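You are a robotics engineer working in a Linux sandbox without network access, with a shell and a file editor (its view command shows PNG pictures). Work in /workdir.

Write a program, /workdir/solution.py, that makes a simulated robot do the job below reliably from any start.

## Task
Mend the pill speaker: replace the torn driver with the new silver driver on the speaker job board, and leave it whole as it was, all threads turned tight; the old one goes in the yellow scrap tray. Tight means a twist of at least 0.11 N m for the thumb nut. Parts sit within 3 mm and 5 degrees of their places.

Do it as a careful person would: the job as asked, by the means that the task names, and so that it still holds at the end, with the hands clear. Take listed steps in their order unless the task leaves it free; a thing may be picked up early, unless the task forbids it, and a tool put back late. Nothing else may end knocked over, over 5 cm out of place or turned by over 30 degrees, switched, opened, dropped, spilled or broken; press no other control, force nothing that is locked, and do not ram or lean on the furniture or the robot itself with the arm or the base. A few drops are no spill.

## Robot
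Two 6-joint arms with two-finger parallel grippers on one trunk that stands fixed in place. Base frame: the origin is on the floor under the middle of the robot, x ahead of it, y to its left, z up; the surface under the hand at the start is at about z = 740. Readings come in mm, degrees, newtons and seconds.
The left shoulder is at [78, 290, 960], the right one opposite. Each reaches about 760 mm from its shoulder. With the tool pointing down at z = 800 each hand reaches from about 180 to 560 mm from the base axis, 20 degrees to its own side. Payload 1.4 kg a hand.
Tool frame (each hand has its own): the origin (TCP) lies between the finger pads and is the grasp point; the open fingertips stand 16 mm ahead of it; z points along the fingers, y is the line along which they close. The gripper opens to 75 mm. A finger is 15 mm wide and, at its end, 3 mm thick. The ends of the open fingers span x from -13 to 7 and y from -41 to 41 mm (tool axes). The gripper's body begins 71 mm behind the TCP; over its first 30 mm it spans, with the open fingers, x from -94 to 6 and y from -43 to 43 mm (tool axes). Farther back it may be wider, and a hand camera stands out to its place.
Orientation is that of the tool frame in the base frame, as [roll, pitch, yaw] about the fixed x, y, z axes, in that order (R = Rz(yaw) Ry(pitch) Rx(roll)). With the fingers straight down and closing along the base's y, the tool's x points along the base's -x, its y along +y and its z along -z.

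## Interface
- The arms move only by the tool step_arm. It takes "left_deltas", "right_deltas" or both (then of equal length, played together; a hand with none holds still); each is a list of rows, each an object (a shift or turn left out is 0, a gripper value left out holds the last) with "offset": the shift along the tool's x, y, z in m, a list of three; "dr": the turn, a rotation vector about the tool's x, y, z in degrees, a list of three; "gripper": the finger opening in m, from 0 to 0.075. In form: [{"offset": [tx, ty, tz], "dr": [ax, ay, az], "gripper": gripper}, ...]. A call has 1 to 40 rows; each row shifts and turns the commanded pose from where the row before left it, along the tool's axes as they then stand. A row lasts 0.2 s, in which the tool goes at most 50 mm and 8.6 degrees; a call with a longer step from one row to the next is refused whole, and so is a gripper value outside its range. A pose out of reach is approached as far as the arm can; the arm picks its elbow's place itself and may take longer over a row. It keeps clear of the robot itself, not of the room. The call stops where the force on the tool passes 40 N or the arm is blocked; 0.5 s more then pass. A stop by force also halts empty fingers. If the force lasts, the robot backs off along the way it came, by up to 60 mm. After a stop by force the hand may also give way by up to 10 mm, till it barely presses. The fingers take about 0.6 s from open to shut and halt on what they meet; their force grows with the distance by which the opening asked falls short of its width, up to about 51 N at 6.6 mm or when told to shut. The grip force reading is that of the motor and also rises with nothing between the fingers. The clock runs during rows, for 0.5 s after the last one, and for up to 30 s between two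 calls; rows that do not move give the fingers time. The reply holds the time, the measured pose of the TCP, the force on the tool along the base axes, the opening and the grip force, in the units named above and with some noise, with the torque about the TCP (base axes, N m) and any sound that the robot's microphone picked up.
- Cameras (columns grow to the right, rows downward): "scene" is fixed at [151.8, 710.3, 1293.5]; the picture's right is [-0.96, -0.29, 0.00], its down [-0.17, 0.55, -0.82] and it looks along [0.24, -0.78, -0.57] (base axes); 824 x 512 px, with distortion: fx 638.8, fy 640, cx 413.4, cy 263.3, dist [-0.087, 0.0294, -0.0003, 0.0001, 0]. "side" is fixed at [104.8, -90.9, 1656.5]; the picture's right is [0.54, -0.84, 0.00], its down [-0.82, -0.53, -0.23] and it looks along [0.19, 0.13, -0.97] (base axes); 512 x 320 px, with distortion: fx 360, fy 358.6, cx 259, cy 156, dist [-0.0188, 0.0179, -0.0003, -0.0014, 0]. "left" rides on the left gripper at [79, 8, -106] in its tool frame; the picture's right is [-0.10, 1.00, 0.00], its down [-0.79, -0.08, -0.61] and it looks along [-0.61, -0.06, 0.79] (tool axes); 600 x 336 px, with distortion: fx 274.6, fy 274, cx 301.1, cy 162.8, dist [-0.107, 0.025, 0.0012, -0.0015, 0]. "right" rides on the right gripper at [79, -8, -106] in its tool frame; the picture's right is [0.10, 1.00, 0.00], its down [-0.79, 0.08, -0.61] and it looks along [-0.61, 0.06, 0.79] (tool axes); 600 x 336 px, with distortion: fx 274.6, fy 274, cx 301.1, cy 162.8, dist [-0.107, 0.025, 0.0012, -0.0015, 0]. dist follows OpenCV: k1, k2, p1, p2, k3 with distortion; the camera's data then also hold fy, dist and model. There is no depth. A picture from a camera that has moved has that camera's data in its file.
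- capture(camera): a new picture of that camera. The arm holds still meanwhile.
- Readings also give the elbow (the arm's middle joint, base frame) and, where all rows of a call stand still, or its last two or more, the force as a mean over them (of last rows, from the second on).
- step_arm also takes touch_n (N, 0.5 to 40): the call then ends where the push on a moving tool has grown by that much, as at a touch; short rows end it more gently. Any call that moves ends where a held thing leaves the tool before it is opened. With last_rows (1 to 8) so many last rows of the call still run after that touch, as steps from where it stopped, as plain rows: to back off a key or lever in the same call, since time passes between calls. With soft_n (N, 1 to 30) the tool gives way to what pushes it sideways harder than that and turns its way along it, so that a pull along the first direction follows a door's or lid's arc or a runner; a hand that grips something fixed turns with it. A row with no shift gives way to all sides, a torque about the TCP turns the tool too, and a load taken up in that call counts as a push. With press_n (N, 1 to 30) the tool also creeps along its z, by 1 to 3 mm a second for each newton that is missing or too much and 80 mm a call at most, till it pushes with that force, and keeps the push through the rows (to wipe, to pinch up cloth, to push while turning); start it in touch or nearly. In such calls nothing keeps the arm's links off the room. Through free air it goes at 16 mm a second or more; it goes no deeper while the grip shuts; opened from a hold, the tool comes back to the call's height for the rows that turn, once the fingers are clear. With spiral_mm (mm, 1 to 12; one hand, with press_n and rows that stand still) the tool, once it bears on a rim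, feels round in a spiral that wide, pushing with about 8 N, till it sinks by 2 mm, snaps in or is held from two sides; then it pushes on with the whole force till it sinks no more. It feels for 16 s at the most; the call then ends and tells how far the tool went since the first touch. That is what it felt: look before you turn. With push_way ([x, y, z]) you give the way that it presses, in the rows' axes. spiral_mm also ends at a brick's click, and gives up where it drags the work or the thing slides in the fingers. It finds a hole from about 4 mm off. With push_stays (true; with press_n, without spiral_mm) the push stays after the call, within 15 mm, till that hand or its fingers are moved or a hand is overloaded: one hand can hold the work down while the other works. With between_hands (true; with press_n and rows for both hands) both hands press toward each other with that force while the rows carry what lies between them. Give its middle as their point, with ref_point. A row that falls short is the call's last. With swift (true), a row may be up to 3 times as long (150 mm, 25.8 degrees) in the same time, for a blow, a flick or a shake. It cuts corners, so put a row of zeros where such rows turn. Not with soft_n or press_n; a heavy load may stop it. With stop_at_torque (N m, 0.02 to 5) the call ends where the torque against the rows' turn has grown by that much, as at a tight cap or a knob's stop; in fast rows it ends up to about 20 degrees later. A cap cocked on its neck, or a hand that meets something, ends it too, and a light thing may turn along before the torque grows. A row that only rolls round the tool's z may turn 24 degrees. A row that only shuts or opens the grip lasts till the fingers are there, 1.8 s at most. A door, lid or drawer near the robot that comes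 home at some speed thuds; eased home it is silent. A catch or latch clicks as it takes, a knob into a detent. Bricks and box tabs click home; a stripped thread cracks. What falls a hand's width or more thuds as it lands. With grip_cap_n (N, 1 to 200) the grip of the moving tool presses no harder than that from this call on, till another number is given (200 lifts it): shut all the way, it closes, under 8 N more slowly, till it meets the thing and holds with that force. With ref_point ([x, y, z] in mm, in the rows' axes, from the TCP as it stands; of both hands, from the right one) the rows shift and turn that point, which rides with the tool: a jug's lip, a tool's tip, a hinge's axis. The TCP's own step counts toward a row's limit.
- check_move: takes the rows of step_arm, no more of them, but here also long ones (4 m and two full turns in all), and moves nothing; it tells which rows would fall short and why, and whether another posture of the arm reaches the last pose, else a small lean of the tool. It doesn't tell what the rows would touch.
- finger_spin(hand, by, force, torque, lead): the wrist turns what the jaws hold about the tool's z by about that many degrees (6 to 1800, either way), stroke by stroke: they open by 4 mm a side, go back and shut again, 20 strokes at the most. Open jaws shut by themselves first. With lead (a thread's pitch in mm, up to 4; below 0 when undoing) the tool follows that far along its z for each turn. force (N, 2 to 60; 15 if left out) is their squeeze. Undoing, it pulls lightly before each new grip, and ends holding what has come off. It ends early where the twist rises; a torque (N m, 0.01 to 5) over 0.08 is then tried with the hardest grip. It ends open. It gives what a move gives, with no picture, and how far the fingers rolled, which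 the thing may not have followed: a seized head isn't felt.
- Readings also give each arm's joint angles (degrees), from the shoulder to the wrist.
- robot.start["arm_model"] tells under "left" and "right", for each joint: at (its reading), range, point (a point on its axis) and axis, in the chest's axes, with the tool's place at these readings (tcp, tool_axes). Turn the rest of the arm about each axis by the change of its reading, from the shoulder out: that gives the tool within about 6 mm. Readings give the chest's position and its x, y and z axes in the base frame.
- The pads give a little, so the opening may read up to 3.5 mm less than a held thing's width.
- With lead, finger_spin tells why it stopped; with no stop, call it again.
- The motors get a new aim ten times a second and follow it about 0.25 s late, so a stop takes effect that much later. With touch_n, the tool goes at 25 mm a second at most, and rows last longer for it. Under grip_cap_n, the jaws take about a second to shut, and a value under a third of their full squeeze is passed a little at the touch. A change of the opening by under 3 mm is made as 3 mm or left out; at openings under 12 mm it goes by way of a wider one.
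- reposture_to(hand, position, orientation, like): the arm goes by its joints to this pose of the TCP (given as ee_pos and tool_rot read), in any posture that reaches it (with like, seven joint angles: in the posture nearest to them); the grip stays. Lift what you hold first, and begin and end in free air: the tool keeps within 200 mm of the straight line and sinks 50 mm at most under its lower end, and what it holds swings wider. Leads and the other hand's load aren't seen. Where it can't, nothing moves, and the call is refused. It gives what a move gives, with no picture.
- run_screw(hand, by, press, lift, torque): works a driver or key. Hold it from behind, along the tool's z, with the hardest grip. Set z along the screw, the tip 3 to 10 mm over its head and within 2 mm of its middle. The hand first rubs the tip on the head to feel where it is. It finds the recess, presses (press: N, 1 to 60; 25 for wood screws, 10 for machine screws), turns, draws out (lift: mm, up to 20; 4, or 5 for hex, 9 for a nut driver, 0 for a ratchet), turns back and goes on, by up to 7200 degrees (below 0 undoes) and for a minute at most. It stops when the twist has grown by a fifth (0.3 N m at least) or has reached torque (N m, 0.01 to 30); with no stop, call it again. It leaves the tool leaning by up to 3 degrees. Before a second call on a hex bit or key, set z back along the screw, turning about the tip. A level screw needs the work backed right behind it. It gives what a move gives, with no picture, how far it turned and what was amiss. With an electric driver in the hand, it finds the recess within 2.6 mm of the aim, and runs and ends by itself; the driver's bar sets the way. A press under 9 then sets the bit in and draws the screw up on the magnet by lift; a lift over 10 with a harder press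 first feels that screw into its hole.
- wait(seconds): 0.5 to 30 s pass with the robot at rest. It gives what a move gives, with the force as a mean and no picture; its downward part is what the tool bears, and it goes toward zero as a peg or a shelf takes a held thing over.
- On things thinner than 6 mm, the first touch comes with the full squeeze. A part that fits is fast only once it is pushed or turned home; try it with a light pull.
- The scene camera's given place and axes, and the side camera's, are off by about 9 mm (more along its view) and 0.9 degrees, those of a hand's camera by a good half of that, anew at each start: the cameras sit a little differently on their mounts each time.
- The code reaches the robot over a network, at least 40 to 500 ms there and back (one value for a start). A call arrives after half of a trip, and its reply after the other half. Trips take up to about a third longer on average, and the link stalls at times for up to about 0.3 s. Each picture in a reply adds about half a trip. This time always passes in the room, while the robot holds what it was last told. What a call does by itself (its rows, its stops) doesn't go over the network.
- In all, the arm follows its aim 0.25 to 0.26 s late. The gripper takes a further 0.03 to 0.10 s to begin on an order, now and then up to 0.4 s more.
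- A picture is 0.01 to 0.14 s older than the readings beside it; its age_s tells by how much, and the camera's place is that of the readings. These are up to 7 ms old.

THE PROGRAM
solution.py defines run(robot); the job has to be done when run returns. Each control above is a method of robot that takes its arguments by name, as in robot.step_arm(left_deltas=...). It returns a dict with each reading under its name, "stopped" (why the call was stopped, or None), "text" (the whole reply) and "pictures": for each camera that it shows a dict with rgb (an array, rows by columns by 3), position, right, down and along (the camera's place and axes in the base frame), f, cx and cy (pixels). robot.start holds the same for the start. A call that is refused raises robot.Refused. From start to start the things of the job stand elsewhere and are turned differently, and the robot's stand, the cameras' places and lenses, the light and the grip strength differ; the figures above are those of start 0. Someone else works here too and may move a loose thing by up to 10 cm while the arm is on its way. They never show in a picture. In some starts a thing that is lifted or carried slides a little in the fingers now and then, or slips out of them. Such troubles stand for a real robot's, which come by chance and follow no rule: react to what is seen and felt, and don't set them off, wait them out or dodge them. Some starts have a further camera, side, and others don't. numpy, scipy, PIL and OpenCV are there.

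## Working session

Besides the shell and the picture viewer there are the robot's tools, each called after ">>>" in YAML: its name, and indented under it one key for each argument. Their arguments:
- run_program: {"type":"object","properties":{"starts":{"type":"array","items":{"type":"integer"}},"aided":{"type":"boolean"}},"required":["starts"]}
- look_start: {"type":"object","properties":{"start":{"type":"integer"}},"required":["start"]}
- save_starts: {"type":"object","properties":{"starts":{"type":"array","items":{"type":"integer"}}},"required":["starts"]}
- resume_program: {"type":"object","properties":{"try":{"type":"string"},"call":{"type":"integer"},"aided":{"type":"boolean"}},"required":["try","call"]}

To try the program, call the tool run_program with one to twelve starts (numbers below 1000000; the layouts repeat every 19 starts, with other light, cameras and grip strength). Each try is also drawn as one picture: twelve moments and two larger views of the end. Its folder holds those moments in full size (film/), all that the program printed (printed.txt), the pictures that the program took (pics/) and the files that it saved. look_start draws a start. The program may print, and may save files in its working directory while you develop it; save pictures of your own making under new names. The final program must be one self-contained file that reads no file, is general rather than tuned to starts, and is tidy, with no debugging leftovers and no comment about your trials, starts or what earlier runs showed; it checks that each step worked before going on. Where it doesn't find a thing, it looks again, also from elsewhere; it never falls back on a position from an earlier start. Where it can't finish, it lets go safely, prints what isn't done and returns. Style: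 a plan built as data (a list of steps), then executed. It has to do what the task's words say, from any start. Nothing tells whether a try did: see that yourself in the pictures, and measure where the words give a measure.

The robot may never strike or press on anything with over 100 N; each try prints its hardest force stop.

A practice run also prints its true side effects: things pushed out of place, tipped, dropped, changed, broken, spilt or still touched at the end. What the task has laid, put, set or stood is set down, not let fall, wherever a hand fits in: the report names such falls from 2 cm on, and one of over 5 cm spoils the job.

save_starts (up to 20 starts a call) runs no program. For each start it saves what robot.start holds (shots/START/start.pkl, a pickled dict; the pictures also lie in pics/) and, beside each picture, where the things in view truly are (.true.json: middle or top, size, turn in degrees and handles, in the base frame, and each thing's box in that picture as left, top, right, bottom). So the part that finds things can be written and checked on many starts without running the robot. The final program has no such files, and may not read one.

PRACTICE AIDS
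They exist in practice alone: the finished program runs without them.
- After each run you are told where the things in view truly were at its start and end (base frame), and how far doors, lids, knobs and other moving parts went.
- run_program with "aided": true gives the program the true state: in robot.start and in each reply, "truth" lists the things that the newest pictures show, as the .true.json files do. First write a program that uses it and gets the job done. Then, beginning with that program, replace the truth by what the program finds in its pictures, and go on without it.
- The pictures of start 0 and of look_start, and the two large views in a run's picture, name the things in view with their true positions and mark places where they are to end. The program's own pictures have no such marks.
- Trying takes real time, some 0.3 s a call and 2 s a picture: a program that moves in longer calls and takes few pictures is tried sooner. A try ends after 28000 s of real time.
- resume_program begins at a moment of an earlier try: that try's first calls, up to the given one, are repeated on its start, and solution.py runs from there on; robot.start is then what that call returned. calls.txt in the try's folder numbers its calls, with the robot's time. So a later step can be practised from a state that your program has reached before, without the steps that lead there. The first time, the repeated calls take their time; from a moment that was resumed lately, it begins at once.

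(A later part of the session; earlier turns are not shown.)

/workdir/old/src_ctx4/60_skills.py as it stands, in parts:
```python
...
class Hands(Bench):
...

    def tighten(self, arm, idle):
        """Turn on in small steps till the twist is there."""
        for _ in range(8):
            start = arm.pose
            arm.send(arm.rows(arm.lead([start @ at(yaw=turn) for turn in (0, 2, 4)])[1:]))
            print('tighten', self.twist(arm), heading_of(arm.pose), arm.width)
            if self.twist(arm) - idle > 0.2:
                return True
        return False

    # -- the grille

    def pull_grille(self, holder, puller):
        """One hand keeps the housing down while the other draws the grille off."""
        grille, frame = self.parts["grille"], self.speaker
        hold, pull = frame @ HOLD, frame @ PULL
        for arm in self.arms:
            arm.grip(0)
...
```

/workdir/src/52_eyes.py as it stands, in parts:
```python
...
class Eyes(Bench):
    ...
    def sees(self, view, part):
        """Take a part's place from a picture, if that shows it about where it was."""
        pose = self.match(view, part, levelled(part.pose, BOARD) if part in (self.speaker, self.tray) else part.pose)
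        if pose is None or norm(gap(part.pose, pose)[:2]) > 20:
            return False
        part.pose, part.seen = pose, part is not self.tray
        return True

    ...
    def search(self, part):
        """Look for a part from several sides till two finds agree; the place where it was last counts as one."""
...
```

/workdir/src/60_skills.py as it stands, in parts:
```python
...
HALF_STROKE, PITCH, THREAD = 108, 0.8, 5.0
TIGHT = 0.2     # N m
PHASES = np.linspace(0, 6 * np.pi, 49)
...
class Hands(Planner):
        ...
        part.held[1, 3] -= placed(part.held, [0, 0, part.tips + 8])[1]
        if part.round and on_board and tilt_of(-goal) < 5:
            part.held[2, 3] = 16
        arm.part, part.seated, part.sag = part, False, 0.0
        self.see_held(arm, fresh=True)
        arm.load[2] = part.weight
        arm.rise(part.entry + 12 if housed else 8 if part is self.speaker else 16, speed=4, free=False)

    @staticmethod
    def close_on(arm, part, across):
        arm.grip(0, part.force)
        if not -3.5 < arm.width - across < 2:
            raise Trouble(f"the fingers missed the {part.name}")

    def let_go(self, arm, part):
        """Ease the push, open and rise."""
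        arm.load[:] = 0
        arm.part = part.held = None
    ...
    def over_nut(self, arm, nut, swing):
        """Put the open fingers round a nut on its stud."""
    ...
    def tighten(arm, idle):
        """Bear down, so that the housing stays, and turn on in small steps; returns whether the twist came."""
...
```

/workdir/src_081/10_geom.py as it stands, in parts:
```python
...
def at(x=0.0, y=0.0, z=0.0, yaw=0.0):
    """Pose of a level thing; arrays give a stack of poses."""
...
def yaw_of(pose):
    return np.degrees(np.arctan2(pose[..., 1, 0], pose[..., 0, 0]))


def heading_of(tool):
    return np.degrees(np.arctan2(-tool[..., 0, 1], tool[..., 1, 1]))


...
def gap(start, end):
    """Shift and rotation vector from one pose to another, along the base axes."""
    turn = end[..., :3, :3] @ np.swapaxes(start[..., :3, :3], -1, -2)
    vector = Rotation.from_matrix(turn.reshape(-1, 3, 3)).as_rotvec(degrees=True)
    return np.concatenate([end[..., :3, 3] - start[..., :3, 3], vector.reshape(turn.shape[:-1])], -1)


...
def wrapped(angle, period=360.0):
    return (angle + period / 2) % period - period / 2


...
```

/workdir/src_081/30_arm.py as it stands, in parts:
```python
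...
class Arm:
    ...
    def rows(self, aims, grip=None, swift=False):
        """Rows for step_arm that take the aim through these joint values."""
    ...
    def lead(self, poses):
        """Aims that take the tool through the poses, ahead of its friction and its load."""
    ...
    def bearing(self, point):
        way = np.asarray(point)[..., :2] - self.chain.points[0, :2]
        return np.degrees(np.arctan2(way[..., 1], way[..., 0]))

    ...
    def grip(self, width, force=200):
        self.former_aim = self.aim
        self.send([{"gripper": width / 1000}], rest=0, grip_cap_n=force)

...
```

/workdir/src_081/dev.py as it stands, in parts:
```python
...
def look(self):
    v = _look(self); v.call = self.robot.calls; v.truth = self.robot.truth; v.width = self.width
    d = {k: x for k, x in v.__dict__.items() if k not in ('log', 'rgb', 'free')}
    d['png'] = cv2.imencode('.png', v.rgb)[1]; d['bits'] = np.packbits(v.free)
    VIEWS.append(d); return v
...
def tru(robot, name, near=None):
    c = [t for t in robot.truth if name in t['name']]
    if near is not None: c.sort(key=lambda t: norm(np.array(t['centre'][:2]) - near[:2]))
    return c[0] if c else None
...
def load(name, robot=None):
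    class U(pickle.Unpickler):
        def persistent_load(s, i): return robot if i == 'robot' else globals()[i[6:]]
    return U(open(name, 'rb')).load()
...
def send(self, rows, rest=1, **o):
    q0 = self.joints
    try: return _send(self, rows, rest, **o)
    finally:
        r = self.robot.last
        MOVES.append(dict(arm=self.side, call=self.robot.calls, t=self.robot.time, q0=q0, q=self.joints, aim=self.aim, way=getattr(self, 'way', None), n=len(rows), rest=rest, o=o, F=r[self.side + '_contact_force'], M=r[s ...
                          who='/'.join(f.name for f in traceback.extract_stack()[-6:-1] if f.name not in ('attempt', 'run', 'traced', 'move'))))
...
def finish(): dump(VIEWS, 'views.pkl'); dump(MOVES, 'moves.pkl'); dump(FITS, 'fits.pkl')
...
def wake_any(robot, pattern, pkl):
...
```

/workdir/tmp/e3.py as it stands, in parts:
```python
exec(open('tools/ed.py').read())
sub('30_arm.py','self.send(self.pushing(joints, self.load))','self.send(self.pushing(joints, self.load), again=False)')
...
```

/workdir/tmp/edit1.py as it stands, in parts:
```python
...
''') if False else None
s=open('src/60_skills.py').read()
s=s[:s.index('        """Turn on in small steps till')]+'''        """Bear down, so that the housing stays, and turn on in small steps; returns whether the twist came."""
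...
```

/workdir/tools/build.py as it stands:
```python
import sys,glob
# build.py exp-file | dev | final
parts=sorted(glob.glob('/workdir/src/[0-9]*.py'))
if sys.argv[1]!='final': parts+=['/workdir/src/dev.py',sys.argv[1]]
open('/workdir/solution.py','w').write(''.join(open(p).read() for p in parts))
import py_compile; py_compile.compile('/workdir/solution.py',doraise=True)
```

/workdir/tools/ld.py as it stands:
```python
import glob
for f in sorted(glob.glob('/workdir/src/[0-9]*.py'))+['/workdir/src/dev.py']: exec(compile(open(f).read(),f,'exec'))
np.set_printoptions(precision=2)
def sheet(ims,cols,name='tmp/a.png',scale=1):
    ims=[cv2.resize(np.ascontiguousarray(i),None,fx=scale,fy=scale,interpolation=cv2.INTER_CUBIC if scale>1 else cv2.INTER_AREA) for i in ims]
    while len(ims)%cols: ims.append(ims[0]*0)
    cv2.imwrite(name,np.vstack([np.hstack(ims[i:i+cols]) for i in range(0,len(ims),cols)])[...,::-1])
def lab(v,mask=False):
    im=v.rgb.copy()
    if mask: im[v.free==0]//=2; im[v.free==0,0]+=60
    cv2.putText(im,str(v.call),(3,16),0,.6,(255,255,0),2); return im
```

```bash
cd /workdir && cat src/25_fit.py; sed -n 1,75p src/20_view.py
```

```text
# ---------------------------------------------------------------- fitting shapes to pictures

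def disc(radius, z, x=0.0, y=0.0):
    angles = np.linspace(0, 2 * np.pi, 32, endpoint=False) + np.pi / 32
    return np.c_[x + radius * np.cos(angles), y + radius * np.sin(angles), np.full(32, float(z))]


def slab(length, width, radius, z):
    """A level rectangle with rounded corners."""
    points = disc(radius, z)
    points[:, :2] += np.sign(points[:, :2]) * [length / 2 - radius, width / 2 - radius]
    return points


class Edge:
    """The outline of a convex solid, and the colour that rises on the way out of it (None: any change).

    With side 1 or -1, only the part that faces the camera or faces away from it shows."""

    def __init__(self, solid, colour=None, side=0):
        self.solid, self.colour, self.side = solid, colour, side


def outline(view, pose, edge):
    """Points about 3 pixels apart on an edge, their pixels and the outward normals."""
    solid = edge.solid
    local = placed(inv(view.pose) @ pose, solid)
    flat = local[:, :2] / np.maximum(local[:, 2:], 5) * view.lens[0, 0]
    order = cv2.convexHull(flat.astype(np.float32), returnPoints=False)[:, 0]
    order = np.r_[order, order[0]]
    run = np.r_[0, np.cumsum(norm(np.diff(flat[order], axis=0), axis=1))]
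    stops = np.linspace(0, run[-1], int(np.clip(run[-1] / 3, 10, 200)), endpoint=False)
    points, ahead = (np.array([np.interp(stops + step, run, column) for column in solid[order].T]).T
                     for step in (0, 0.3))
    pixels = view.pixels(placed(pose, points))
    along = view.pixels(placed(pose, ahead)) - pixels
    normals = along[:, ::-1] * [1, -1] / (norm(along, axis=1)[:, None] + 1e-9)
    facing = ((view.pixels(placed(pose, points - [0, 0, 1])) - pixels) * normals).sum(1)
    keep = facing * edge.side >= 0.3 * abs(edge.side)
    return points[keep], pixels[keep], normals[keep]


def seek_shape(view, guess, edges, span, swing, allowed=None):
    """The pose, up to span mm and swing degrees from a guess, that has most of its edges on the picture's."""
    step = 0.6 if span < 20 else 1.5
    plane = guess @ at(z=max(np.median(edge.solid[:, 2]) for edge in edges))
    spots, ways, colours = [], [], []
    for edge in edges:
        _, pixels, normals = outline(view, guess, edge)
        keep = view.shows(pixels) | (span >= 20)
        if keep.sum() > 1:
            pixels, normals = pixels[keep][::2], normals[keep][::2]
            spots.append(view.on_plane(pixels, plane) @ [1, 1j])
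            along = view.on_plane(pixels + normals[:, ::-1] * [-0.2, 0.2], plane) @ [1, 1j] - spots[-1]
            ways.append(np.angle(along * 1j))
            colours += [edge.colour] * len(pixels)
    if not spots or abs(np.concatenate(spots)).max() > 200:
        return guess, 0.0
    spots, ways = np.concatenate(spots) / step, np.concatenate(ways)
    rim, half = int(abs(spots).max()) + 2, int(span / step)
    flat, shown = view.from_above(plane, (rim + half) * step, (rim + half) * step, step)
    slope = [ndi.gaussian_filter(flat, (1.2, 1.2, 0), order=order) * 1.2 for order in ((1, 0, 0), (0, 1, 0))]
    shown, strengths, best = ndi.binary_erosion(shown, iterations=3), {}, (guess, -1.0)

    def strength(colour, way):
        if (id(colour), way) not in strengths:
            cos, sin = np.cos(way * np.pi / 12), np.sin(way * np.pi / 12)
            across, along = slope[0] * cos + slope[1] * sin, slope[1] * cos - slope[0] * sin
            across, along = (norm(part, axis=2) / 3 ** 0.5 if colour is None else part @ colour
                             for part in (across, along))
            rise = np.maximum(across - abs(along), 0)
            strengths[id(colour), way] = np.where(shown, rise / (rise + 0.04), 0.12).astype(np.float32)
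        return strengths[id(colour), way]

    turns = int(np.radians(swing) * rim / 1.5)
    for turn in np.radians(swing) * np.arange(-turns, turns + 1) / max(turns, 1):
        score = np.zeros((2 * half + 1, 2 * half + 1), np.float32)
        for spot, way, colour in zip(spots * np.exp(1j * turn), np.round((ways + turn) * 12 / np.pi) % 24, colours):
            i, j = rim + round(spot.real), rim + round(spot.imag)
            score += strength(colour, way)[i:i + 2 * half + 1, j:j + 2 * half + 1]
        if allowed is not None:
            score *= allowed
        i, j = np.unravel_index(score.argmax(), score.shape)
        if score[i, j] / len(spots) > best[1]:
            best = guess @ at((i - half) * step, (j - half) * step, 0, np.degrees(turn)), score[i, j] / len(spots)
    return best


def fit_shape(view, start, edges, spread, reach=3):
    """Move a pose till the edges lie on the picture's own; returns it and the share of edges that agree.

    spread tells how far the pose may be off along and about its own axes."""
    state, pose, agree = np.zeros(6 + len(edges)), start, 0.0

    def moved(values):
        return start @ nudged(np.eye(4), values[:6] * spread)

    for reach in [size for size in (12, 8, 5, 3, 2, 1.5, 1.5) if size <= reach]:
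        slopes, misses, total = [], [], 0
        poses = [moved(state[:6] + step) for step in 0.01 * np.eye(6)]
        for k, edge in enumerate(edges):
            points, pixels, normals = outline(view, pose, edge)
            if not len(points):
                continue
            swell = 0.4 * np.eye(len(edges))[k]
            pixels = pixels + normals * (swell @ state[6:])
            offset, height = rises(view, edge.colour, pixels, normals, reach)
            shown = view.shows(pixels)
            good = shown & (height > 0.015) & view.shows(pixels + normals * offset[:, None])
            before = view.pixels(placed(pose, points[good]))
            shifts = [((view.pixels(placed(other, points[good])) - before) * normals[good]).sum(1) / 0.01
                      for other in poses]
            slopes.append(np.c_[np.array(shifts).T, np.tile(swell, (good.sum(), 1))])
            misses.append(offset[good])
            total += shown.sum()
        slope, miss = np.vstack(slopes), np.concatenate(misses)
        if len(miss) < 10:
            return pose, 0.0
        step = 0 * state
        for scale in np.geomspace(reach, max(0.7, reach / 5), 5):
            weight = min(1, 100 / len(miss)) / max(1, reach / 4) / (1 + ((miss - slope @ step) / scale) ** 2) ** 2
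            step = np.linalg.solve(slope.T * weight @ slope + np.eye(len(state)), slope.T @ (weight * miss) - state)
        state = state + step
        pose, agree = moved(state), (abs(miss - slope @ step) < 0.8).sum() / max(total, 25)
    return pose, agree


# ---------------------------------------------------------------- pictures

class View:
    """A picture with its lens and the camera's pose."""

    def __init__(self, picture, pose):
        self.rgb, self.pose = picture["rgb"], pose
        self.lens = np.array([[picture["f"], 0, picture["cx"]], [0, picture["fy"], picture["cy"]], [0, 0, 1]])
        self.dist = np.array(picture["dist"], float)
        self.log = np.log(self.rgb.astype(np.float32) + 30)
        self.free = np.ones(self.rgb.shape[:2], np.uint8)

    def pixels(self, points):
        local = (np.asarray(points, float) - self.pose[:3, 3]) @ self.pose[:3, :3]
        depth = np.maximum(local[..., 2], 1e-3)
        x, y = np.clip(local[..., 0] / depth, -3, 3), np.clip(local[..., 1] / depth, -3, 3)
        k1, k2, p1, p2 = self.dist[:4]
        r = x * x + y * y
        gain = 1 + k1 * r + k2 * r * r
        bent = np.stack([x * gain + 2 * p1 * x * y + p2 * (r + 2 * x * x),
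                         y * gain + 2 * p2 * x * y + p1 * (r + 2 * y * y)], -1)
        return bent * np.diag(self.lens)[:2] + self.lens[:2, 2]

    def on_plane(self, pixels, plane):
        """Where the rays through the pixels meet the xy plane of a pose: x and y in that pose's frame."""
        flat = cv2.undistortPointsIter(np.asarray(pixels, float).reshape(-1, 1, 2), self.lens, self.dist,
                                       None, None, (3, 30, 1e-8))[:, 0]
        camera = inv(plane) @ self.pose
        rays = np.c_[flat, np.ones(len(flat))] @ camera[:3, :3].T
        return camera[:2, 3] - rays[:, :2] * (camera[2, 3] / np.minimum(rays[:, 2:], -1e-3))

    def sample(self, image, pixels):
        """Values of an image of this view at pixels given as rows x columns x 2."""
        return cv2.remap(image, pixels.astype(np.float32), None, cv2.INTER_LINEAR)

    def shows(self, pixels):
        spots = np.round(pixels).astype(int)
        height, width = self.free.shape
        inside = ((spots >= 2) & (spots < [width - 2, height - 2])).all(-1)
        return inside & (self.free[spots[..., 1].clip(0, height - 1), spots[..., 0].clip(0, width - 1)] > 0)

    def hide(self, points, margin=2):
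        """Take the outline of a convex body out of the usable part of the picture."""
        hull = cv2.convexHull(np.round(self.pixels(points)).astype(np.int32))
        cv2.fillConvexPoly(self.free, hull, 0)
        cv2.polylines(self.free, [hull], True, 0, 2 * margin + 1)

    def from_above(self, plane, half_x, half_y, step):
        """The picture laid onto a plane (first index along its x), and which cells it shows."""
        x, y = np.meshgrid(np.arange(-half_x, half_x + 1e-6, step), np.arange(-half_y, half_y + 1e-6, step),
                           indexing="ij")
        pixels = self.pixels(placed(plane, np.stack([x, y, 0 * x], -1)))
        return self.sample(self.log, pixels), self.shows(pixels)


def rises(view, colour, pixels, normals, reach):
    """Along each normal: the offset and the height of the steepest rise of a colour (None: of any change)."""
    offsets = np.arange(-reach - 2, reach + 2.01, 0.5)
    profile = view.sample(view.log, pixels[:, None] + normals[:, None] * offsets[:, None])
    slope = ndi.gaussian_filter1d(profile, 1.4, axis=1, order=1)[:, 3:-3]
    slope = norm(slope, axis=2) / 3 ** 0.5 if colour is None else slope @ colour
    rows, best = np.arange(len(slope)), slope[:, 1:-1].argmax(1) + 1
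    before, peak, after = slope[rows, best - 1], slope[rows, best], slope[rows, best + 1]
    offset = offsets[3:-3][best] + 0.25 * (before - after) / np.minimum(before - 2 * peak + after, -1e-6)
    return offset, np.where((peak >= before) & (peak >= after), peak, 0)


# The outline of a finger as its own camera sees it: x, thickness from the inner face, z.
FINGER = np.array([[5.29, 22.25, -47.34], [5.23, 7.45, -11.82], [5.10, 2.95, 14.15], [6.18, 0, 15.29],
                   [-6.07, 0.08, 15.97], [-19.03, 0, 0.66], [-34.77, 1.12, -16.34], [-49.14, 2.08, -32.34]])
FINGER_SPOTS = [np.linspace(*span) for span in ((.05, .9, 10), (.1, .88, 8), (.5, .5, 1), (.25, .8, 4),
                                                (.2, .9, 4), (.1, .9, 4), (.1, .9, 4))]
```

```bash
cd /workdir; cat tools/t61.py tools/t62.py; ls runs/081_start57; sed -n 1,30p runs/081_start57/*.txt | grep -v "^[0-9 ]" | head -5
```

```text
exec(open('tools/ld.py').read())
np.set_printoptions(precision=1,suppress=True,linewidth=220)
M=load('runs/%s/moves.pkl'%sys.argv[1]); a,b=map(int,sys.argv[2:4]); p0=None
for m in M:
    if a<=m['call']<=b:
        if p0 is None: p0=m['pose']; print(p0[:3,3],m['q'])
        print(m['call'],m['who'].split('/')[-1],gap(p0,m['pose']),'lag',m['aim']-m['q'],'F',np.array(m['F']),'M',m['M'],'w %.1f f %.0f'%(m['w'],m['f']))
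exec(open('tools/ld.py').read())
np.set_printoptions(precision=2,suppress=True,linewidth=220)
def tau(m):
    return m['M'][2]+np.cross(0.044*m['pose'][:3,0],m['F'])[2]
for pat in sys.argv[1:]:
  for d in sorted(glob.glob('runs/%s*'%pat)):
    M=load(d+'/moves.pkl'); V=load(d+'/views.pkl'); nuts=[]
    for a,b in zip(V,V[1:]):
        ms=[m for m in M if a['call']<m['call']<b['call']]
        s=[m for m in ms if m['who'].endswith(('/screw/stroke','start_nut/stroke'))]
        if not s: continue
        def rel(v):
            h=[x for x in v['truth'] if 'housing' in x['name']]; n=sorted([x for x in v['truth'] if 'nut' in x['name']],key=lambda x:norm(x['centre'][:2]-s[0]['pose'][:2,3]))
            return (n[0]['yaw']-h[0]['yaw'],n[0]['centre'][2],np.sign(placed(inv(at(*h[0]['centre'],h[0]['yaw'])),n[0]['centre'])[0])) if h and n and norm(n[0]['centre'][:2]-s[0]['pose'][:2,3])<40 else None
        after=next(r for r in map(rel,[v for v in V if v['call']>=b['call']]) if r)
        hand=(ms[-2 if ms[-1]['who'].endswith('swing_back/stroke') else 0]['q'][5]-s[0]['q0'][5]) if not s[0]['stop'] else s[0]['q'][5]-s[0]['q0'][5]
        dd=hand+wrapped(after[0]-rel(a)[0]-hand) if hand<0 else -hand+wrapped(after[0]-rel(a)[0]+hand)
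        if 'start_nut' in s[0]['who']: nuts.append([after[2],0,[]])
        n=[n for n in nuts if n[0]==after[2]][-1]; n[1]-=dd
        t=[tau(m) for m in ms if m['who'].endswith('tighten')][:-1]
        if t: n[2].append('%d(%.2f)%s'%(n[1],max(t),'' if after[1]==799 else '^'))
    for n in nuts: print(d[5:],*n[2][:14])
calls.txt
end.pkl
film
film.png
fits.pkl
log.txt
moves.pkl
pics
printed.txt
s00.pkl
s01.pkl
s02.pkl
s03.pkl
s04.pkl
s05.pkl
s06.pkl
s07.pkl
s08.pkl
s09.pkl
s10.pkl
s11.pkl
s12.pkl
s13.pkl
s14.pkl
s15.pkl
s16.pkl
s17.pkl
s18.pkl
s19.pkl
solution.py
views.pkl
```

```bash
cd /workdir && python tools/t62.py 081 2>&1 | cut -c1-200 | head -24; grep -E "==== s1[4-7]" runs/081_start58/log.txt runs/081_start57/log.txt; tail -5 runs/081_start58/printed.txt
```

```text
081_start57 2093(0.04) 2096(0.04) 2099(0.01) 2115(0.08) 2120(0.05) 2122(0.11) 2130(0.10) 2138(0.10) 2138(-0.01) 2139(-0.03) 2139(0.01) 2143(0.11) 2146(0.10) 2147(0.13)
081_start57 1958(0.15)^
081_start58 2159(0.06) 2156(-0.08) 2155(-0.02) 2161(0.07) 2165(0.18) 2169(0.21)
081_start58 2163(0.14)
081_start59 2165(0.09) 2167(0.05) 2168(0.06)
081_start59 2163(0.25)
081_start60 2165(0.21) 2167(0.08) 2170(0.17)
081_start60 2164(0.19)
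081_start62 2162(0.30) 2166(0.05)
081_start62 2160(0.11) 2162(0.10)
081_start63 2165(0.21) 2172(0.19)
081_start63 2164(0.28)
081_start65 2161(0.13) 2168(0.18)
081_start65 2162(0.17)
081_start66 2094(0.14) 2112(0.11) 2121(0.11) 2128(0.14) 2131(0.19)
081_start66 1891(0.17)^ 1898(0.11)^ 1913(0.11)^ 1921(0.14)^ 1930(0.10)^ 1933(0.07)^ 1940(0.09)^ 1952(0.16)^ 1958(0.11)^ 1963(0.10)^ 1963(-0.03)^ 1966(0.15)^ 1974(0.22)^ 1981(0.18)^
081_start70 2170(0.32) 2171(0.12)
081_start70 2160(0.09)
081_start73 2067(0.07) 2094(0.05) 2105(-0.01) 2106(-0.05) 2159(0.03) 2167(0.17) 2171(0.14) 2176(0.25)
081_start73 2160(0.10) 2168(0.12)
runs/081_start58/log.txt:==== s14 call 431 t 886 cpu 72
runs/081_start58/log.txt:==== s15 call 495 t 1060 cpu 74
runs/081_start58/log.txt:==== s16 call 558 t 1221 cpu 76
runs/081_start58/log.txt:==== s17 call 625 t 1325 cpu 77
runs/081_start57/log.txt:==== s14 call 406 t 827 cpu 88
runs/081_start57/log.txt:==== s15 call 525 t 1054 cpu 90
runs/081_start57/log.txt:==== s16 call 615 t 1240 cpu 95
runs/081_start57/log.txt:==== s17 call 721 t 1393 cpu 97
DONE call 672 t 1416.0
```

```bash
cd /workdir && python tools/t61.py 081_start58 560 612 | cut -c1-190
```

```text
[448.8  64.6 838.8] [ 27.1  39.6  82.3  53.1  90.2 105.1]
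561 over_nut [0. 0. 0. 0. 0. 0.] lag [-0.  -1.9  1.3 -1.2  0.4  1. ] F [ 6.4 -2.9 -1.4] M [0.0, 0.06, -0.06] w 36.1 f 0
563 over_nut [  0.8  -0.3 -25.8  -0.3  -0.3   0.5] lag [-0.5  1.1  0.6 -0.8 -0.6 -0.6] F [-0.9 -0.7  2.7] M [0.07, -0.01, 0.05] w 36.1 f 0
564 grip [  0.8  -0.  -26.6  -0.3  -0.3   0.5] lag [-0.4  1.1  0.5 -0.6 -0.6 -0.6] F [ 0.2 -0.9  2.5] M [0.17, 0.04, 0.01] w 19.8 f 40
565 stroke [  1.   -0.  -25.8  -0.5  -0.   -2.1] lag [0. 0. 0. 0. 0. 0.] F [ 5.2 -2.8  2.6] M [0.14, 0.12, -0.24] w 19.7 f 39
566 tighten [ -0.7   1.2 -29.1  -0.2   0.8  -3.2] lag [-0.2  4.2  0.4  2.   2.5 -3.6] F [-4.1  1.3  9.8] M [0.05, 0.06, 0.11] w 19.6 f 38
567 tighten [ -1.1   0.9 -29.6   0.    1.1  -4.7] lag [-0.2  4.4  0.6  1.8  3.1 -3.3] F [-3.8  1.2 11.5] M [0.02, 0.1, 0.06] w 19.6 f 39
568 tighten [ -1.    1.3 -29.7   0.    1.2  -6. ] lag [-0.2  4.7  0.3  2.   3.2 -3.2] F [-4.9  1.2 11.5] M [-0.03, 0.0, 0.08] w 19.4 f 37
569 tighten [ -0.8   1.6 -29.8   0.    1.2  -7.5] lag [-0.2  4.7  0.2  2.   3.2 -3.1] F [-3.9  1.5 10.8] M [-0.01, -0.06, 0.08] w 19.4 f 37
570 tighten [ -0.9   1.6 -29.7   0.1   1.3  -9.3] lag [-0.2  4.6  0.4  1.7  3.1 -2.9] F [-4.7  1.1 11.3] M [-0.02, -0.06, 0.04] w 19.2 f 36
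571 tighten [ -0.6   1.8 -30.    0.    1.2 -10.8] lag [-0.2  4.8 -0.   2.1  3.1 -3. ] F [-4.   2.  11.7] M [-0.02, 0.04, -0.01] w 19.1 f 36
572 tighten [ -0.3   2.3 -29.9   0.1   1.3 -12.8] lag [-0.1  4.6  0.4  1.6  3.1 -2.6] F [-3.9  1.2 11.6] M [-0.01, -0.03, -0.01] w 19.0 f 35
573 tighten [  0.1   2.8 -29.8   0.1   1.3 -14.4] lag [-0.1  4.7  0.2  1.7  3.1 -2.9] F [-5.3  1.7 11.6] M [-0.03, -0.03, 0.01] w 18.8 f 34
574 tighten [  1.6   2.2 -26.2  -0.2   0.9 -13.8] lag [-0.   0.3 -0.1 -0.   0.2 -0.4] F [ 5.6 -3.1  3.1] M [0.03, -0.01, -0.22] w 18.8 f 34
575 stroke [  0.9   2.8 -28.1  -0.4  -0.2   3.2] lag [ 0.1 -1.2 -0.8  0.4  0.2 -1.6] F [ 6.  -2.5 -1.1] M [0.04, 0.07, -0.07] w 35.8 f 0
577 grip [  1.8   3.  -27.5  -0.5  -0.3   3.4] lag [ 0.2 -1.1 -0.7  0.4  0.3 -1.7] F [ 6.  -3.1  0.9] M [-0.03, 0.03, -0.08] w 19.8 f 40
578 stroke [  1.4   3.5 -28.1  -0.2   0.1  -0. ] lag [0. 0. 0. 0. 0. 0.] F [ 5.7 -2.1  2.3] M [0.11, -0.15, -0.23] w 19.8 f 40
579 tighten [ -1.    4.3 -31.2   0.1   0.7  -0.8] lag [-0.2  4.5 -0.1  2.4  2.4 -4. ] F [-3.9  1.1  9.3] M [0.07, 0.01, 0.16] w 19.7 f 39
580 tighten [ -1.2   4.3 -31.5   0.1   0.7  -1.8] lag [-0.2  4.8  0.   2.4  3.1 -3.7] F [-3.8  1.5 10.3] M [-0.03, 0.05, 0.1] w 19.7 f 39
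581 tighten [ -1.1   3.9 -31.7   0.2   0.8  -2.8] lag [-0.2  4.6  0.3  2.2  3.1 -3.7] F [-2.7  0.7 10.6] M [0.07, 0.05, 0.08] w 19.6 f 39
582 tighten [ -0.9   4.4 -31.9   0.2   0.7  -3.9] lag [-0.2  4.8 -0.   2.4  3.1 -3.4] F [-3.7  1.3 10.7] M [0.02, 0.13, 0.14] w 19.6 f 38
583 tighten [ -0.9   4.4 -32.    0.1   0.8  -5.6] lag [-0.2  4.7  0.2  2.2  3.1 -3. ] F [-2.8  0.7 10.8] M [0.08, 0.07, 0.03] w 19.4 f 37
584 tighten [ -0.8   4.6 -32.1   0.1   0.7  -7.2] lag [-0.2  4.7  0.1  2.3  3.1 -2.9] F [-4.3  1.3 11.1] M [0.07, 0.09, 0.04] w 19.4 f 37
585 tighten [ -0.9   4.5 -32.3   0.    0.6  -8.9] lag [-0.2  4.8  0.   2.2  3.1 -3. ] F [-4.3  0.8 10.6] M [0.05, 0.13, -0.01] w 19.2 f 37
586 tighten [ -0.8   4.9 -32.4  -0.1   0.6 -10.6] lag [-0.1  4.8  0.   2.2  3.1 -2.8] F [-3.6  0.8 10.6] M [0.01, 0.13, -0.04] w 19.1 f 36
587 tighten [  0.8   3.6 -29.4  -0.3   0.1  -9.9] lag [-0.1  0.3 -0.3  0.2  0.1 -0.7] F [ 4.7 -0.7  3.5] M [0.07, 0.07, -0.2] w 19.0 f 36
588 stroke [  2.1   3.6 -25.6  -0.5  -0.2   3.5] lag [ 0.3 -1.1 -0.5  0.1  0.2 -1.7] F [ 7.3 -3.3 -0.7] M [-0.03, 0.08, -0.02] w 36.0 f 0
590 grip [  0.6   3.3 -25.4  -0.5  -0.1   3.6] lag [ 0.2 -0.9 -0.9  0.2  0.2 -2. ] F [ 3.5 -1.3  0.3] M [-0.07, 0.05, -0.01] w 19.8 f 39
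591 stroke [  0.    2.  -26.2  -0.5   0.1 -21.1] lag [0. 0. 0. 0. 0. 0.] F [ 7.3 -2.1  2.3] M [0.01, 0.04, -0.3] w 18.6 f 33
592 tighten [ -1.2   3.1 -29.4  -0.2   0.8 -21.5] lag [ 0.2  4.3  0.2  1.3  2.3 -4.2] F [-4.3  3.6  9.8] M [0.06, 0.04, 0.25] w 18.5 f 33
593 tighten [ -1.    2.9 -29.6  -0.1   1.1 -21.8] lag [ 0.2  4.6  0.3  1.1  3.1 -4.3] F [-4.  2. 12.] M [-0.01, 0.04, 0.2] w 18.5 f 33
594 tighten [ -1.    2.8 -29.5   0.    1.6 -22. ] lag [ 0.2  4.5  0.6  0.6  3.1 -4.3] F [-4.5  3.1 11.4] M [-0.02, 0.04, 0.2] w 18.6 f 33
595 tighten [ -0.8   3.1 -29.6   0.1   1.8 -22.2] lag [ 0.2  4.8  0.   1.1  3.1 -4.3] F [-5.5  3.2 12. ] M [0.04, -0.06, 0.22] w 18.6 f 33
596 tighten [ -0.7   3.1 -29.6   0.2   2.1 -22.5] lag [ 0.2  4.7  0.2  0.8  3.1 -4.2] F [-6.2  2.2 11.7] M [0.0, -0.08, 0.22] w 18.6 f 33
597 tighten [ -0.8   3.2 -29.6   0.2   2.4 -22.7] lag [ 0.2  4.7  0.1  0.8  3.1 -4.3] F [-5.9  2.1 11.5] M [0.03, -0.11, 0.28] w 18.6 f 34
598 tighten [ -0.6   2.8 -29.9   0.3   2.7 -23.1] lag [ 0.2  4.6  0.3  0.7  3.1 -4.2] F [-5.9  3.  10.4] M [-0.02, -0.07, 0.2] w 18.7 f 34
599 tighten [  0.1   2.9 -30.1   0.4   3.1 -23.3] lag [ 0.3  4.5  0.6  0.3  3.1 -4.2] F [-3.4  1.6 10.9] M [-0.02, -0.11, 0.23] w 18.7 f 34
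600 tighten [  0.8   2.3 -26.5   0.2   3.  -22.2] lag [ 0.1  0.3 -0.2 -0.2  0.2 -1. ] F [ 6.4 -1.9  2.7] M [-0.02, -0.02, -0.22] w 18.7 f 34
601 stroke [  0.3   2.4 -26.6  -0.2  -0.2   3.7] lag [ 0.1 -1.4 -0.2 -0.1  0.1 -2.2] F [ 6.6 -2.7 -0.6] M [0.01, 0.07, -0.03] w 35.8 f 0
603 grip [ -0.1   2.5 -26.6  -0.2  -0.2   3.8] lag [ 0.1 -1.3 -0.4 -0.   0.1 -2.3] F [ 7.5 -2.4  0.4] M [0.01, 0.19, -0.1] w 19.8 f 39
604 stroke [ -0.    2.6 -26.9  -0.1   0.2  -1. ] lag [0. 0. 0. 0. 0. 0.] F [ 4.9 -2.2  2.4] M [0.07, 0.01, -0.27] w 19.9 f 40
605 tighten [ -2.    4.5 -30.4   0.2   0.9  -0.8] lag [-0.2  4.5 -0.3  2.4  2.5 -4.8] F [-5.   1.6  9.8] M [0.1, 0.02, 0.3] w 19.8 f 40
606 tighten [ -1.9   3.8 -30.9   0.2   1.1  -1.2] lag [-0.2  4.6  0.3  2.2  3.2 -4.4] F [-4.7  2.6 10.5] M [0.04, -0.09, 0.23] w 19.8 f 40
607 tighten [ -1.7   4.  -30.9   0.2   1.   -1.2] lag [-0.2  4.9 -0.2  2.5  3.1 -4.6] F [-2.5 -0.1 10.9] M [0.09, 0.0, 0.24] w 19.8 f 40
608 tighten [ -1.6   3.9 -31.    0.1   1.   -1.3] lag [-0.2  4.9 -0.1  2.4  3.1 -4.6] F [-2.6  1.4 12.6] M [0.12, -0.01, 0.25] w 19.8 f 40
609 tighten [ -2.    4.1 -31.    0.1   1.   -1.5] lag [-0.2  5.  -0.3  2.5  3.1 -4.5] F [-5.5  1.  12.1] M [0.06, -0.06, 0.24] w 19.8 f 40
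610 tighten [ -1.5   3.9 -30.9   0.1   1.   -1.6] lag [-0.2  4.8  0.   2.3  3.1 -4.6] F [-2.5 -0.3 12.1] M [0.15, 0.06, 0.23] w 19.8 f 40
611 tighten [ -2.    4.2 -31.    0.1   1.   -1.8] lag [-0.2  5.  -0.3  2.5  3.1 -4.5] F [-5.2  1.8 11. ] M [0.1, -0.03, 0.23] w 19.8 f 40
612 tighten [ -1.7   4.  -30.8   0.1   1.   -1.9] lag [-0.2  4.9 -0.1  2.3  3.1 -4.6] F [-1.9 -0.1 12.7] M [0.15, 0.0, 0.26] w 19.8 f 40
```

```bash
cd /workdir
cat > exp/e39.py <<'E'
def run(robot):
    b = wake_any(robot, '081*', 's16'); arm = b.worker
    try:
        for name, press in (('second nut', 3), ('first nut', 10)):
            nut = b.parts[name]
            b.over_nut(arm, nut, 60)
            arm.grip(0, 40)
            start = arm.pose; arm.load[2] = -press; y0 = None
            for k in range(22):
                arm.send(arm.rows(arm.lead([start @ at(yaw=3 * k + t) for t in (0, 1.5, 3)])[1:]))
                m = b.robot.last[arm.side + '_moment'][2]; F = b.robot.last[arm.side + '_contact_force']
                v = arm.look(); ok = b.sees(v, b.speaker)
                h = tru(b.robot, 'housing'); n = tru(b.robot, 'nut', start[:3, 3])
                if y0 is None: y0 = (h['yaw'], n['yaw'], yaw_of(b.speaker.pose))
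                dh = wrapped(h['yaw'] - y0[0])
                print(k, 'hand %.0f nut %d hous %d seen %.1f M %.2f lag %.1f w %.1f Fz %.0f z%d' % (gap(start, arm.pose)[5], wrapped(n['yaw'] - y0[1] - dh), dh, wrapped(yaw_of(b.speaker.pose) - y0[2]), m, (arm.aim - arm.joints)[5], arm.width, F[2], n['centre'][2]), file=open('ramp.txt', 'a'))
                if dh < -9: break
            arm.grip(36); arm.load[2] = 0
            b.let_go(arm, nut); b.search(b.speaker)
    finally: finish()
E
python tools/build.py exp/e39.py; grep "==== s16" runs/081_start{58,59,62,70,73}/log.txt
```

```text
runs/081_start58/log.txt:==== s16 call 558 t 1221 cpu 76
runs/081_start59/log.txt:==== s16 call 592 t 1340 cpu 105
runs/081_start62/log.txt:==== s16 call 545 t 1258 cpu 75
runs/081_start70/log.txt:==== s16 call 596 t 1392 cpu 92
runs/081_start73/log.txt:==== s16 call 623 t 1243 cpu 63
```

>>> resume_program:
  try: "081_start58"
  call: 558
  aided: true

```text
start 58: the program ran to its end; ended at 1346 s after 112 calls; force stops 0; side effects: none; picture: runs/084_start58/film.png
truly, at the start (base frame, mm): pill speaker housing middle [526.0, 89.0, 776.0], turned -63.0 degrees; silver driver middle [494.0, 327.0, 762.0], turned -148.0 degrees; pill speaker grille middle [526.0, 89.0, 790.0], turned -63.0 degrees; yellow scrap tray top [521.0, -138.0, 753.0], turned 90.0 degrees; parts rest middle [368.0, 98.0, 756.0], turned -90.0 degrees; speaker job board middle [463.0, 97.0, 744.0], turned -90.0 degrees; solder reel middle [331.0, -290.0, 754.0], turned -85.0 degrees; scrap tray middle [521.0, -138.0, 759.0], turned -90.0 degrees; solder reel middle [331.0, -376.0, 754.0], turned -94.0 degrees; flux tin middle [331.0, -460.0, 755.0], turned -90.0 degrees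; wooden caddy middle [571.0, -380.0, 762.0], turned -90.0 degrees
truly, at the end (base frame, mm): pill speaker housing middle [479.0, 154.0, 776.0], turned -110.0 degrees; silver driver middle [495.0, 199.0, 775.0], turned -110.0 degrees; silver driver middle [463.0, 109.0, 775.0], turned -110.0 degrees; driver gasket middle [479.0, 154.0, 787.0], turned -110.0 degrees; clamp plate middle [478.0, 154.0, 796.0], turned -110.0 degrees; thumb nut middle [510.0, 242.0, 799.0], turned 24.0 degrees; thumb nut middle [447.0, 67.0, 799.0], turned -167.0 degrees; pill speaker grille middle [398.0, -85.0, 768.0], turned -136.0 degrees; torn driver middle [520.0, -133.0, 766.0], turned -90.0 degrees; yellow scrap tray top [521.0, -138.0, 753.0], turned 90.0 degrees; speaker job board middle [463.0, 97.0, 744.0], turned -90.0 degrees; parts rest middle [362.0, 100.0, 756.0], turned -91.0 degrees; solder reel middle [331.0, -290.0, 754.0], turned -85.0 degrees; solder reel middle [331.0, -376.0, 754.0], turned -94.0 degrees; flux tin middle [331.0, -460.0, 755.0], turned -90.0 degrees; speaker leaflet middle [770.0, 54.0, 873.0], turned -91.0 degrees
woke 081_start58 558 0.7
```

```bash
cd /workdir && cat runs/084*/ramp.txt; grep -E "!|TROUBLE" runs/084*/log.txt | head
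```

```text
0 hand -2 nut 0 hous 0 seen 0.0 M 0.16 lag -1.7 w 19.7 Fz 3 z799
1 hand -5 nut 0 hous 0 seen -0.1 M 0.12 lag -1.5 w 19.6 Fz 3 z799
2 hand -8 nut 0 hous 0 seen -0.2 M 0.07 lag -1.2 w 19.4 Fz 3 z799
3 hand -12 nut 0 hous 0 seen -0.2 M 0.02 lag -0.7 w 19.0 Fz 3 z799
4 hand -15 nut 0 hous 0 seen -0.2 M 0.00 lag -0.8 w 18.7 Fz 3 z799
5 hand -17 nut 0 hous 0 seen -0.3 M 0.12 lag -1.4 w 18.5 Fz 3 z799
6 hand -19 nut -1 hous 0 seen -0.4 M 0.29 lag -2.3 w 18.5 Fz 3 z799
7 hand -22 nut -3 hous 0 seen -0.4 M 0.29 lag -2.5 w 18.5 Fz 4 z799
8 hand -25 nut -5 hous 0 seen -0.5 M 0.35 lag -2.6 w 18.6 Fz 3 z799
9 hand -27 nut -8 hous 0 seen -0.5 M 0.37 lag -2.8 w 18.6 Fz 4 z799
10 hand -30 nut -10 hous 0 seen -0.6 M 0.40 lag -3.0 w 18.6 Fz 4 z799
11 hand -33 nut -12 hous 0 seen -0.7 M 0.43 lag -3.2 w 18.7 Fz 5 z799
12 hand -36 nut -15 hous 0 seen -0.8 M 0.45 lag -3.3 w 18.7 Fz 4 z799
13 hand -39 nut -17 hous 0 seen -0.9 M 0.49 lag -3.4 w 18.8 Fz 4 z799
14 hand -42 nut -17 hous -1 seen -1.0 M 0.44 lag -3.2 w 19.0 Fz 2 z799
15 hand -45 nut -17 hous -1 seen -1.1 M 0.45 lag -3.1 w 19.3 Fz 3 z799
16 hand -48 nut -18 hous -1 seen -1.1 M 0.39 lag -3.0 w 19.4 Fz 3 z799
17 hand -51 nut -18 hous -1 seen -1.3 M 0.37 lag -2.9 w 19.6 Fz 2 z799
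18 hand -55 nut -19 hous -1 seen -1.3 M 0.35 lag -2.5 w 19.8 Fz 2 z799
19 hand -58 nut -19 hous -1 seen -1.4 M 0.31 lag -2.5 w 19.8 Fz 4 z799
20 hand -61 nut -19 hous -1 seen -1.5 M 0.27 lag -2.1 w 19.8 Fz 4 z799
21 hand -65 nut -19 hous -1 seen -1.6 M 0.19 lag -1.7 w 19.8 Fz 2 z799
0 hand -1 nut 0 hous 0 seen 0.0 M 0.29 lag -2.3 w 19.6 Fz 10 z799
1 hand -4 nut -2 hous 0 seen -0.1 M 0.30 lag -2.6 w 19.6 Fz 9 z799
2 hand -6 nut -5 hous 0 seen -0.9 M 0.30 lag -2.9 w 19.6 Fz 10 z799
3 hand -9 nut -7 hous 0 seen -1.0 M 0.39 lag -3.0 w 19.6 Fz 9 z799
4 hand -12 nut -8 hous 0 seen -0.7 M 0.39 lag -2.9 w 19.7 Fz 10 z799
5 hand -16 nut -8 hous 0 seen -0.3 M 0.32 lag -2.6 w 19.8 Fz 8 z799
6 hand -19 nut -8 hous 0 seen -0.3 M 0.25 lag -2.3 w 19.8 Fz 9 z799
7 hand -22 nut -9 hous 0 seen -0.3 M 0.23 lag -1.9 w 19.8 Fz 9 z799
8 hand -26 nut -9 hous 0 seen -0.3 M 0.15 lag -1.7 w 19.7 Fz 9 z799
9 hand -29 nut -9 hous 0 seen -0.1 M 0.14 lag -1.3 w 19.6 Fz 8 z799
10 hand -33 nut -9 hous 0 seen -0.2 M 0.06 lag -0.8 w 19.3 Fz 8 z799
11 hand -36 nut -9 hous 0 seen -0.1 M 0.02 lag -0.9 w 19.0 Fz 7 z799
12 hand -39 nut -9 hous 0 seen -0.1 M 0.06 lag -0.7 w 18.7 Fz 8 z799
13 hand -41 nut -9 hous 0 seen -0.3 M 0.21 lag -1.6 w 18.6 Fz 8 z799
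14 hand -43 nut -9 hous 0 seen -0.3 M 0.28 lag -2.2 w 18.5 Fz 9 z799
15 hand -45 nut -10 hous 0 seen -0.4 M 0.38 lag -3.0 w 18.6 Fz 8 z799
16 hand -48 nut -11 hous 0 seen -0.2 M 0.40 lag -3.2 w 18.7 Fz 9 z799
17 hand -51 nut -13 hous -1 seen 0.5 M 0.47 lag -3.4 w 18.8 Fz 8 z799
18 hand -53 nut -15 hous -1 seen 0.4 M 0.49 lag -3.6 w 18.8 Fz 9 z799
19 hand -57 nut -15 hous -1 seen 0.1 M 0.46 lag -3.3 w 19.1 Fz 12 z799
20 hand -60 nut -16 hous -1 seen 0.0 M 0.45 lag -3.0 w 19.4 Fz 12 z799
21 hand -63 nut -16 hous -1 seen -0.2 M 0.39 lag -2.8 w 19.4 Fz 8 z799
```

```bash
cd /workdir
python - <<'E'
exec(open('tools/ed.py').read())
s=open('src/60_skills.py').read()
i=s.index('    @staticmethod\n    def tighten')
s=s[:i]+'''    def tighten(self, arm, idle):
        """Bear down and turn on in small steps; returns whether the twist came, or grew enough to turn the housing."""
        start, yaws, tight = arm.pose, [], False
        room = HALF_STROKE + wrapped(heading_of(start) - arm.bearing(start[:3, 3]))
        arm.load[2] = -8
        for turn in np.arange(0, min(60, room - 2), 4):
            arm.send(arm.rows(arm.lead(start @ at(yaw=turn + np.array([0, 2, 4])))[1:]))
            twist = arm.twist - idle
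            if 0.08 < twist < TIGHT and self.sees(arm.look(), self.speaker):
                yaws.append(yaw_of(self.speaker.pose))
            tight = twist >= TIGHT or len(yaws) > 2 and wrapped(yaws[0] - yaws[-1]) > 5
            if tight:
                break
        arm.load[2] = 0
        arm.grip(25)    # before the twist is eased, which might turn the nut back
        return tight
'''
s=s.replace("TIGHT = 0.2     # N m","TIGHT = 0.22    # N m")
open('src/60_skills.py','w').write(s)
E
cat src/10_geom.py | sed -n 1,85p
```

```text
from collections import namedtuple
from itertools import combinations, permutations, product

import cv2
import numpy as np
from scipy import ndimage as ndi
from scipy.optimize import least_squares
from scipy.spatial import cKDTree
from scipy.spatial.transform import Rotation

inv = np.linalg.inv
norm = np.linalg.norm


class Trouble(Exception):
    """A step could not be done."""


class Blocked(Trouble):
    """An arm didn't get where it was sent."""


# ---------------------------------------------------------------- poses (4 x 4, mm, degrees)

def pose_of(position, rotation):
    pose = np.eye(4)
    pose[:3, :3], pose[:3, 3] = rotation, position
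    return pose


def at(x=0.0, y=0.0, z=0.0, yaw=0.0):
    """Pose of a level thing; arrays give a stack of poses."""
    x, y, z, yaw = np.broadcast_arrays(x, y, z, np.radians(yaw))
    pose = np.zeros(x.shape + (4, 4))
    pose[..., 0, 0] = pose[..., 1, 1] = np.cos(yaw)
    pose[..., 1, 0], pose[..., 0, 1] = np.sin(yaw), -np.sin(yaw)
    pose[..., 2, 2] = pose[..., 3, 3] = 1
    pose[..., :3, 3] = np.stack([x, y, z], -1)
    return pose


def hand_at(x=0.0, y=0.0, z=0.0, heading=0.0, lean=0.0):
    """Tool pointing down, its camera looking toward heading, its fingers leaning that way."""
    tilt = Rotation.from_euler("y", 180 - lean, degrees=True).as_matrix()
    return at(x, y, z, heading) @ pose_of(0, tilt)


def yaw_of(pose):
    return np.degrees(np.arctan2(pose[..., 1, 0], pose[..., 0, 0]))


def heading_of(tool):
    return np.degrees(np.arctan2(-tool[..., 0, 1], tool[..., 1, 1]))


def tilt_of(pose):
    return np.degrees(np.arccos(np.clip(pose[2, 2], -1, 1)))


def levelled(pose, z):
    return at(pose[0, 3], pose[1, 3], z, yaw_of(pose))


def raised(pose, height):
    return at(z=height) @ pose


def placed(pose, points):
    return np.asarray(points, float) @ pose[:3, :3].T + pose[:3, 3]


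def gap(start, end):
    """Shift and rotation vector from one pose to another, along the base axes."""
    turn = end[..., :3, :3] @ np.swapaxes(start[..., :3, :3], -1, -2)
    vector = Rotation.from_matrix(turn.reshape(-1, 3, 3)).as_rotvec(degrees=True)
    return np.concatenate([end[..., :3, 3] - start[..., :3, 3], vector.reshape(turn.shape[:-1])], -1)


def nudged(pose, step):
    """The pose moved by a step as gap gives it."""
    turn = Rotation.from_rotvec(step[3:], degrees=True).as_matrix()
    return pose_of(pose[:3, 3] + step[:3], turn @ pose[:3, :3])


def wrapped(angle, period=360.0):
```

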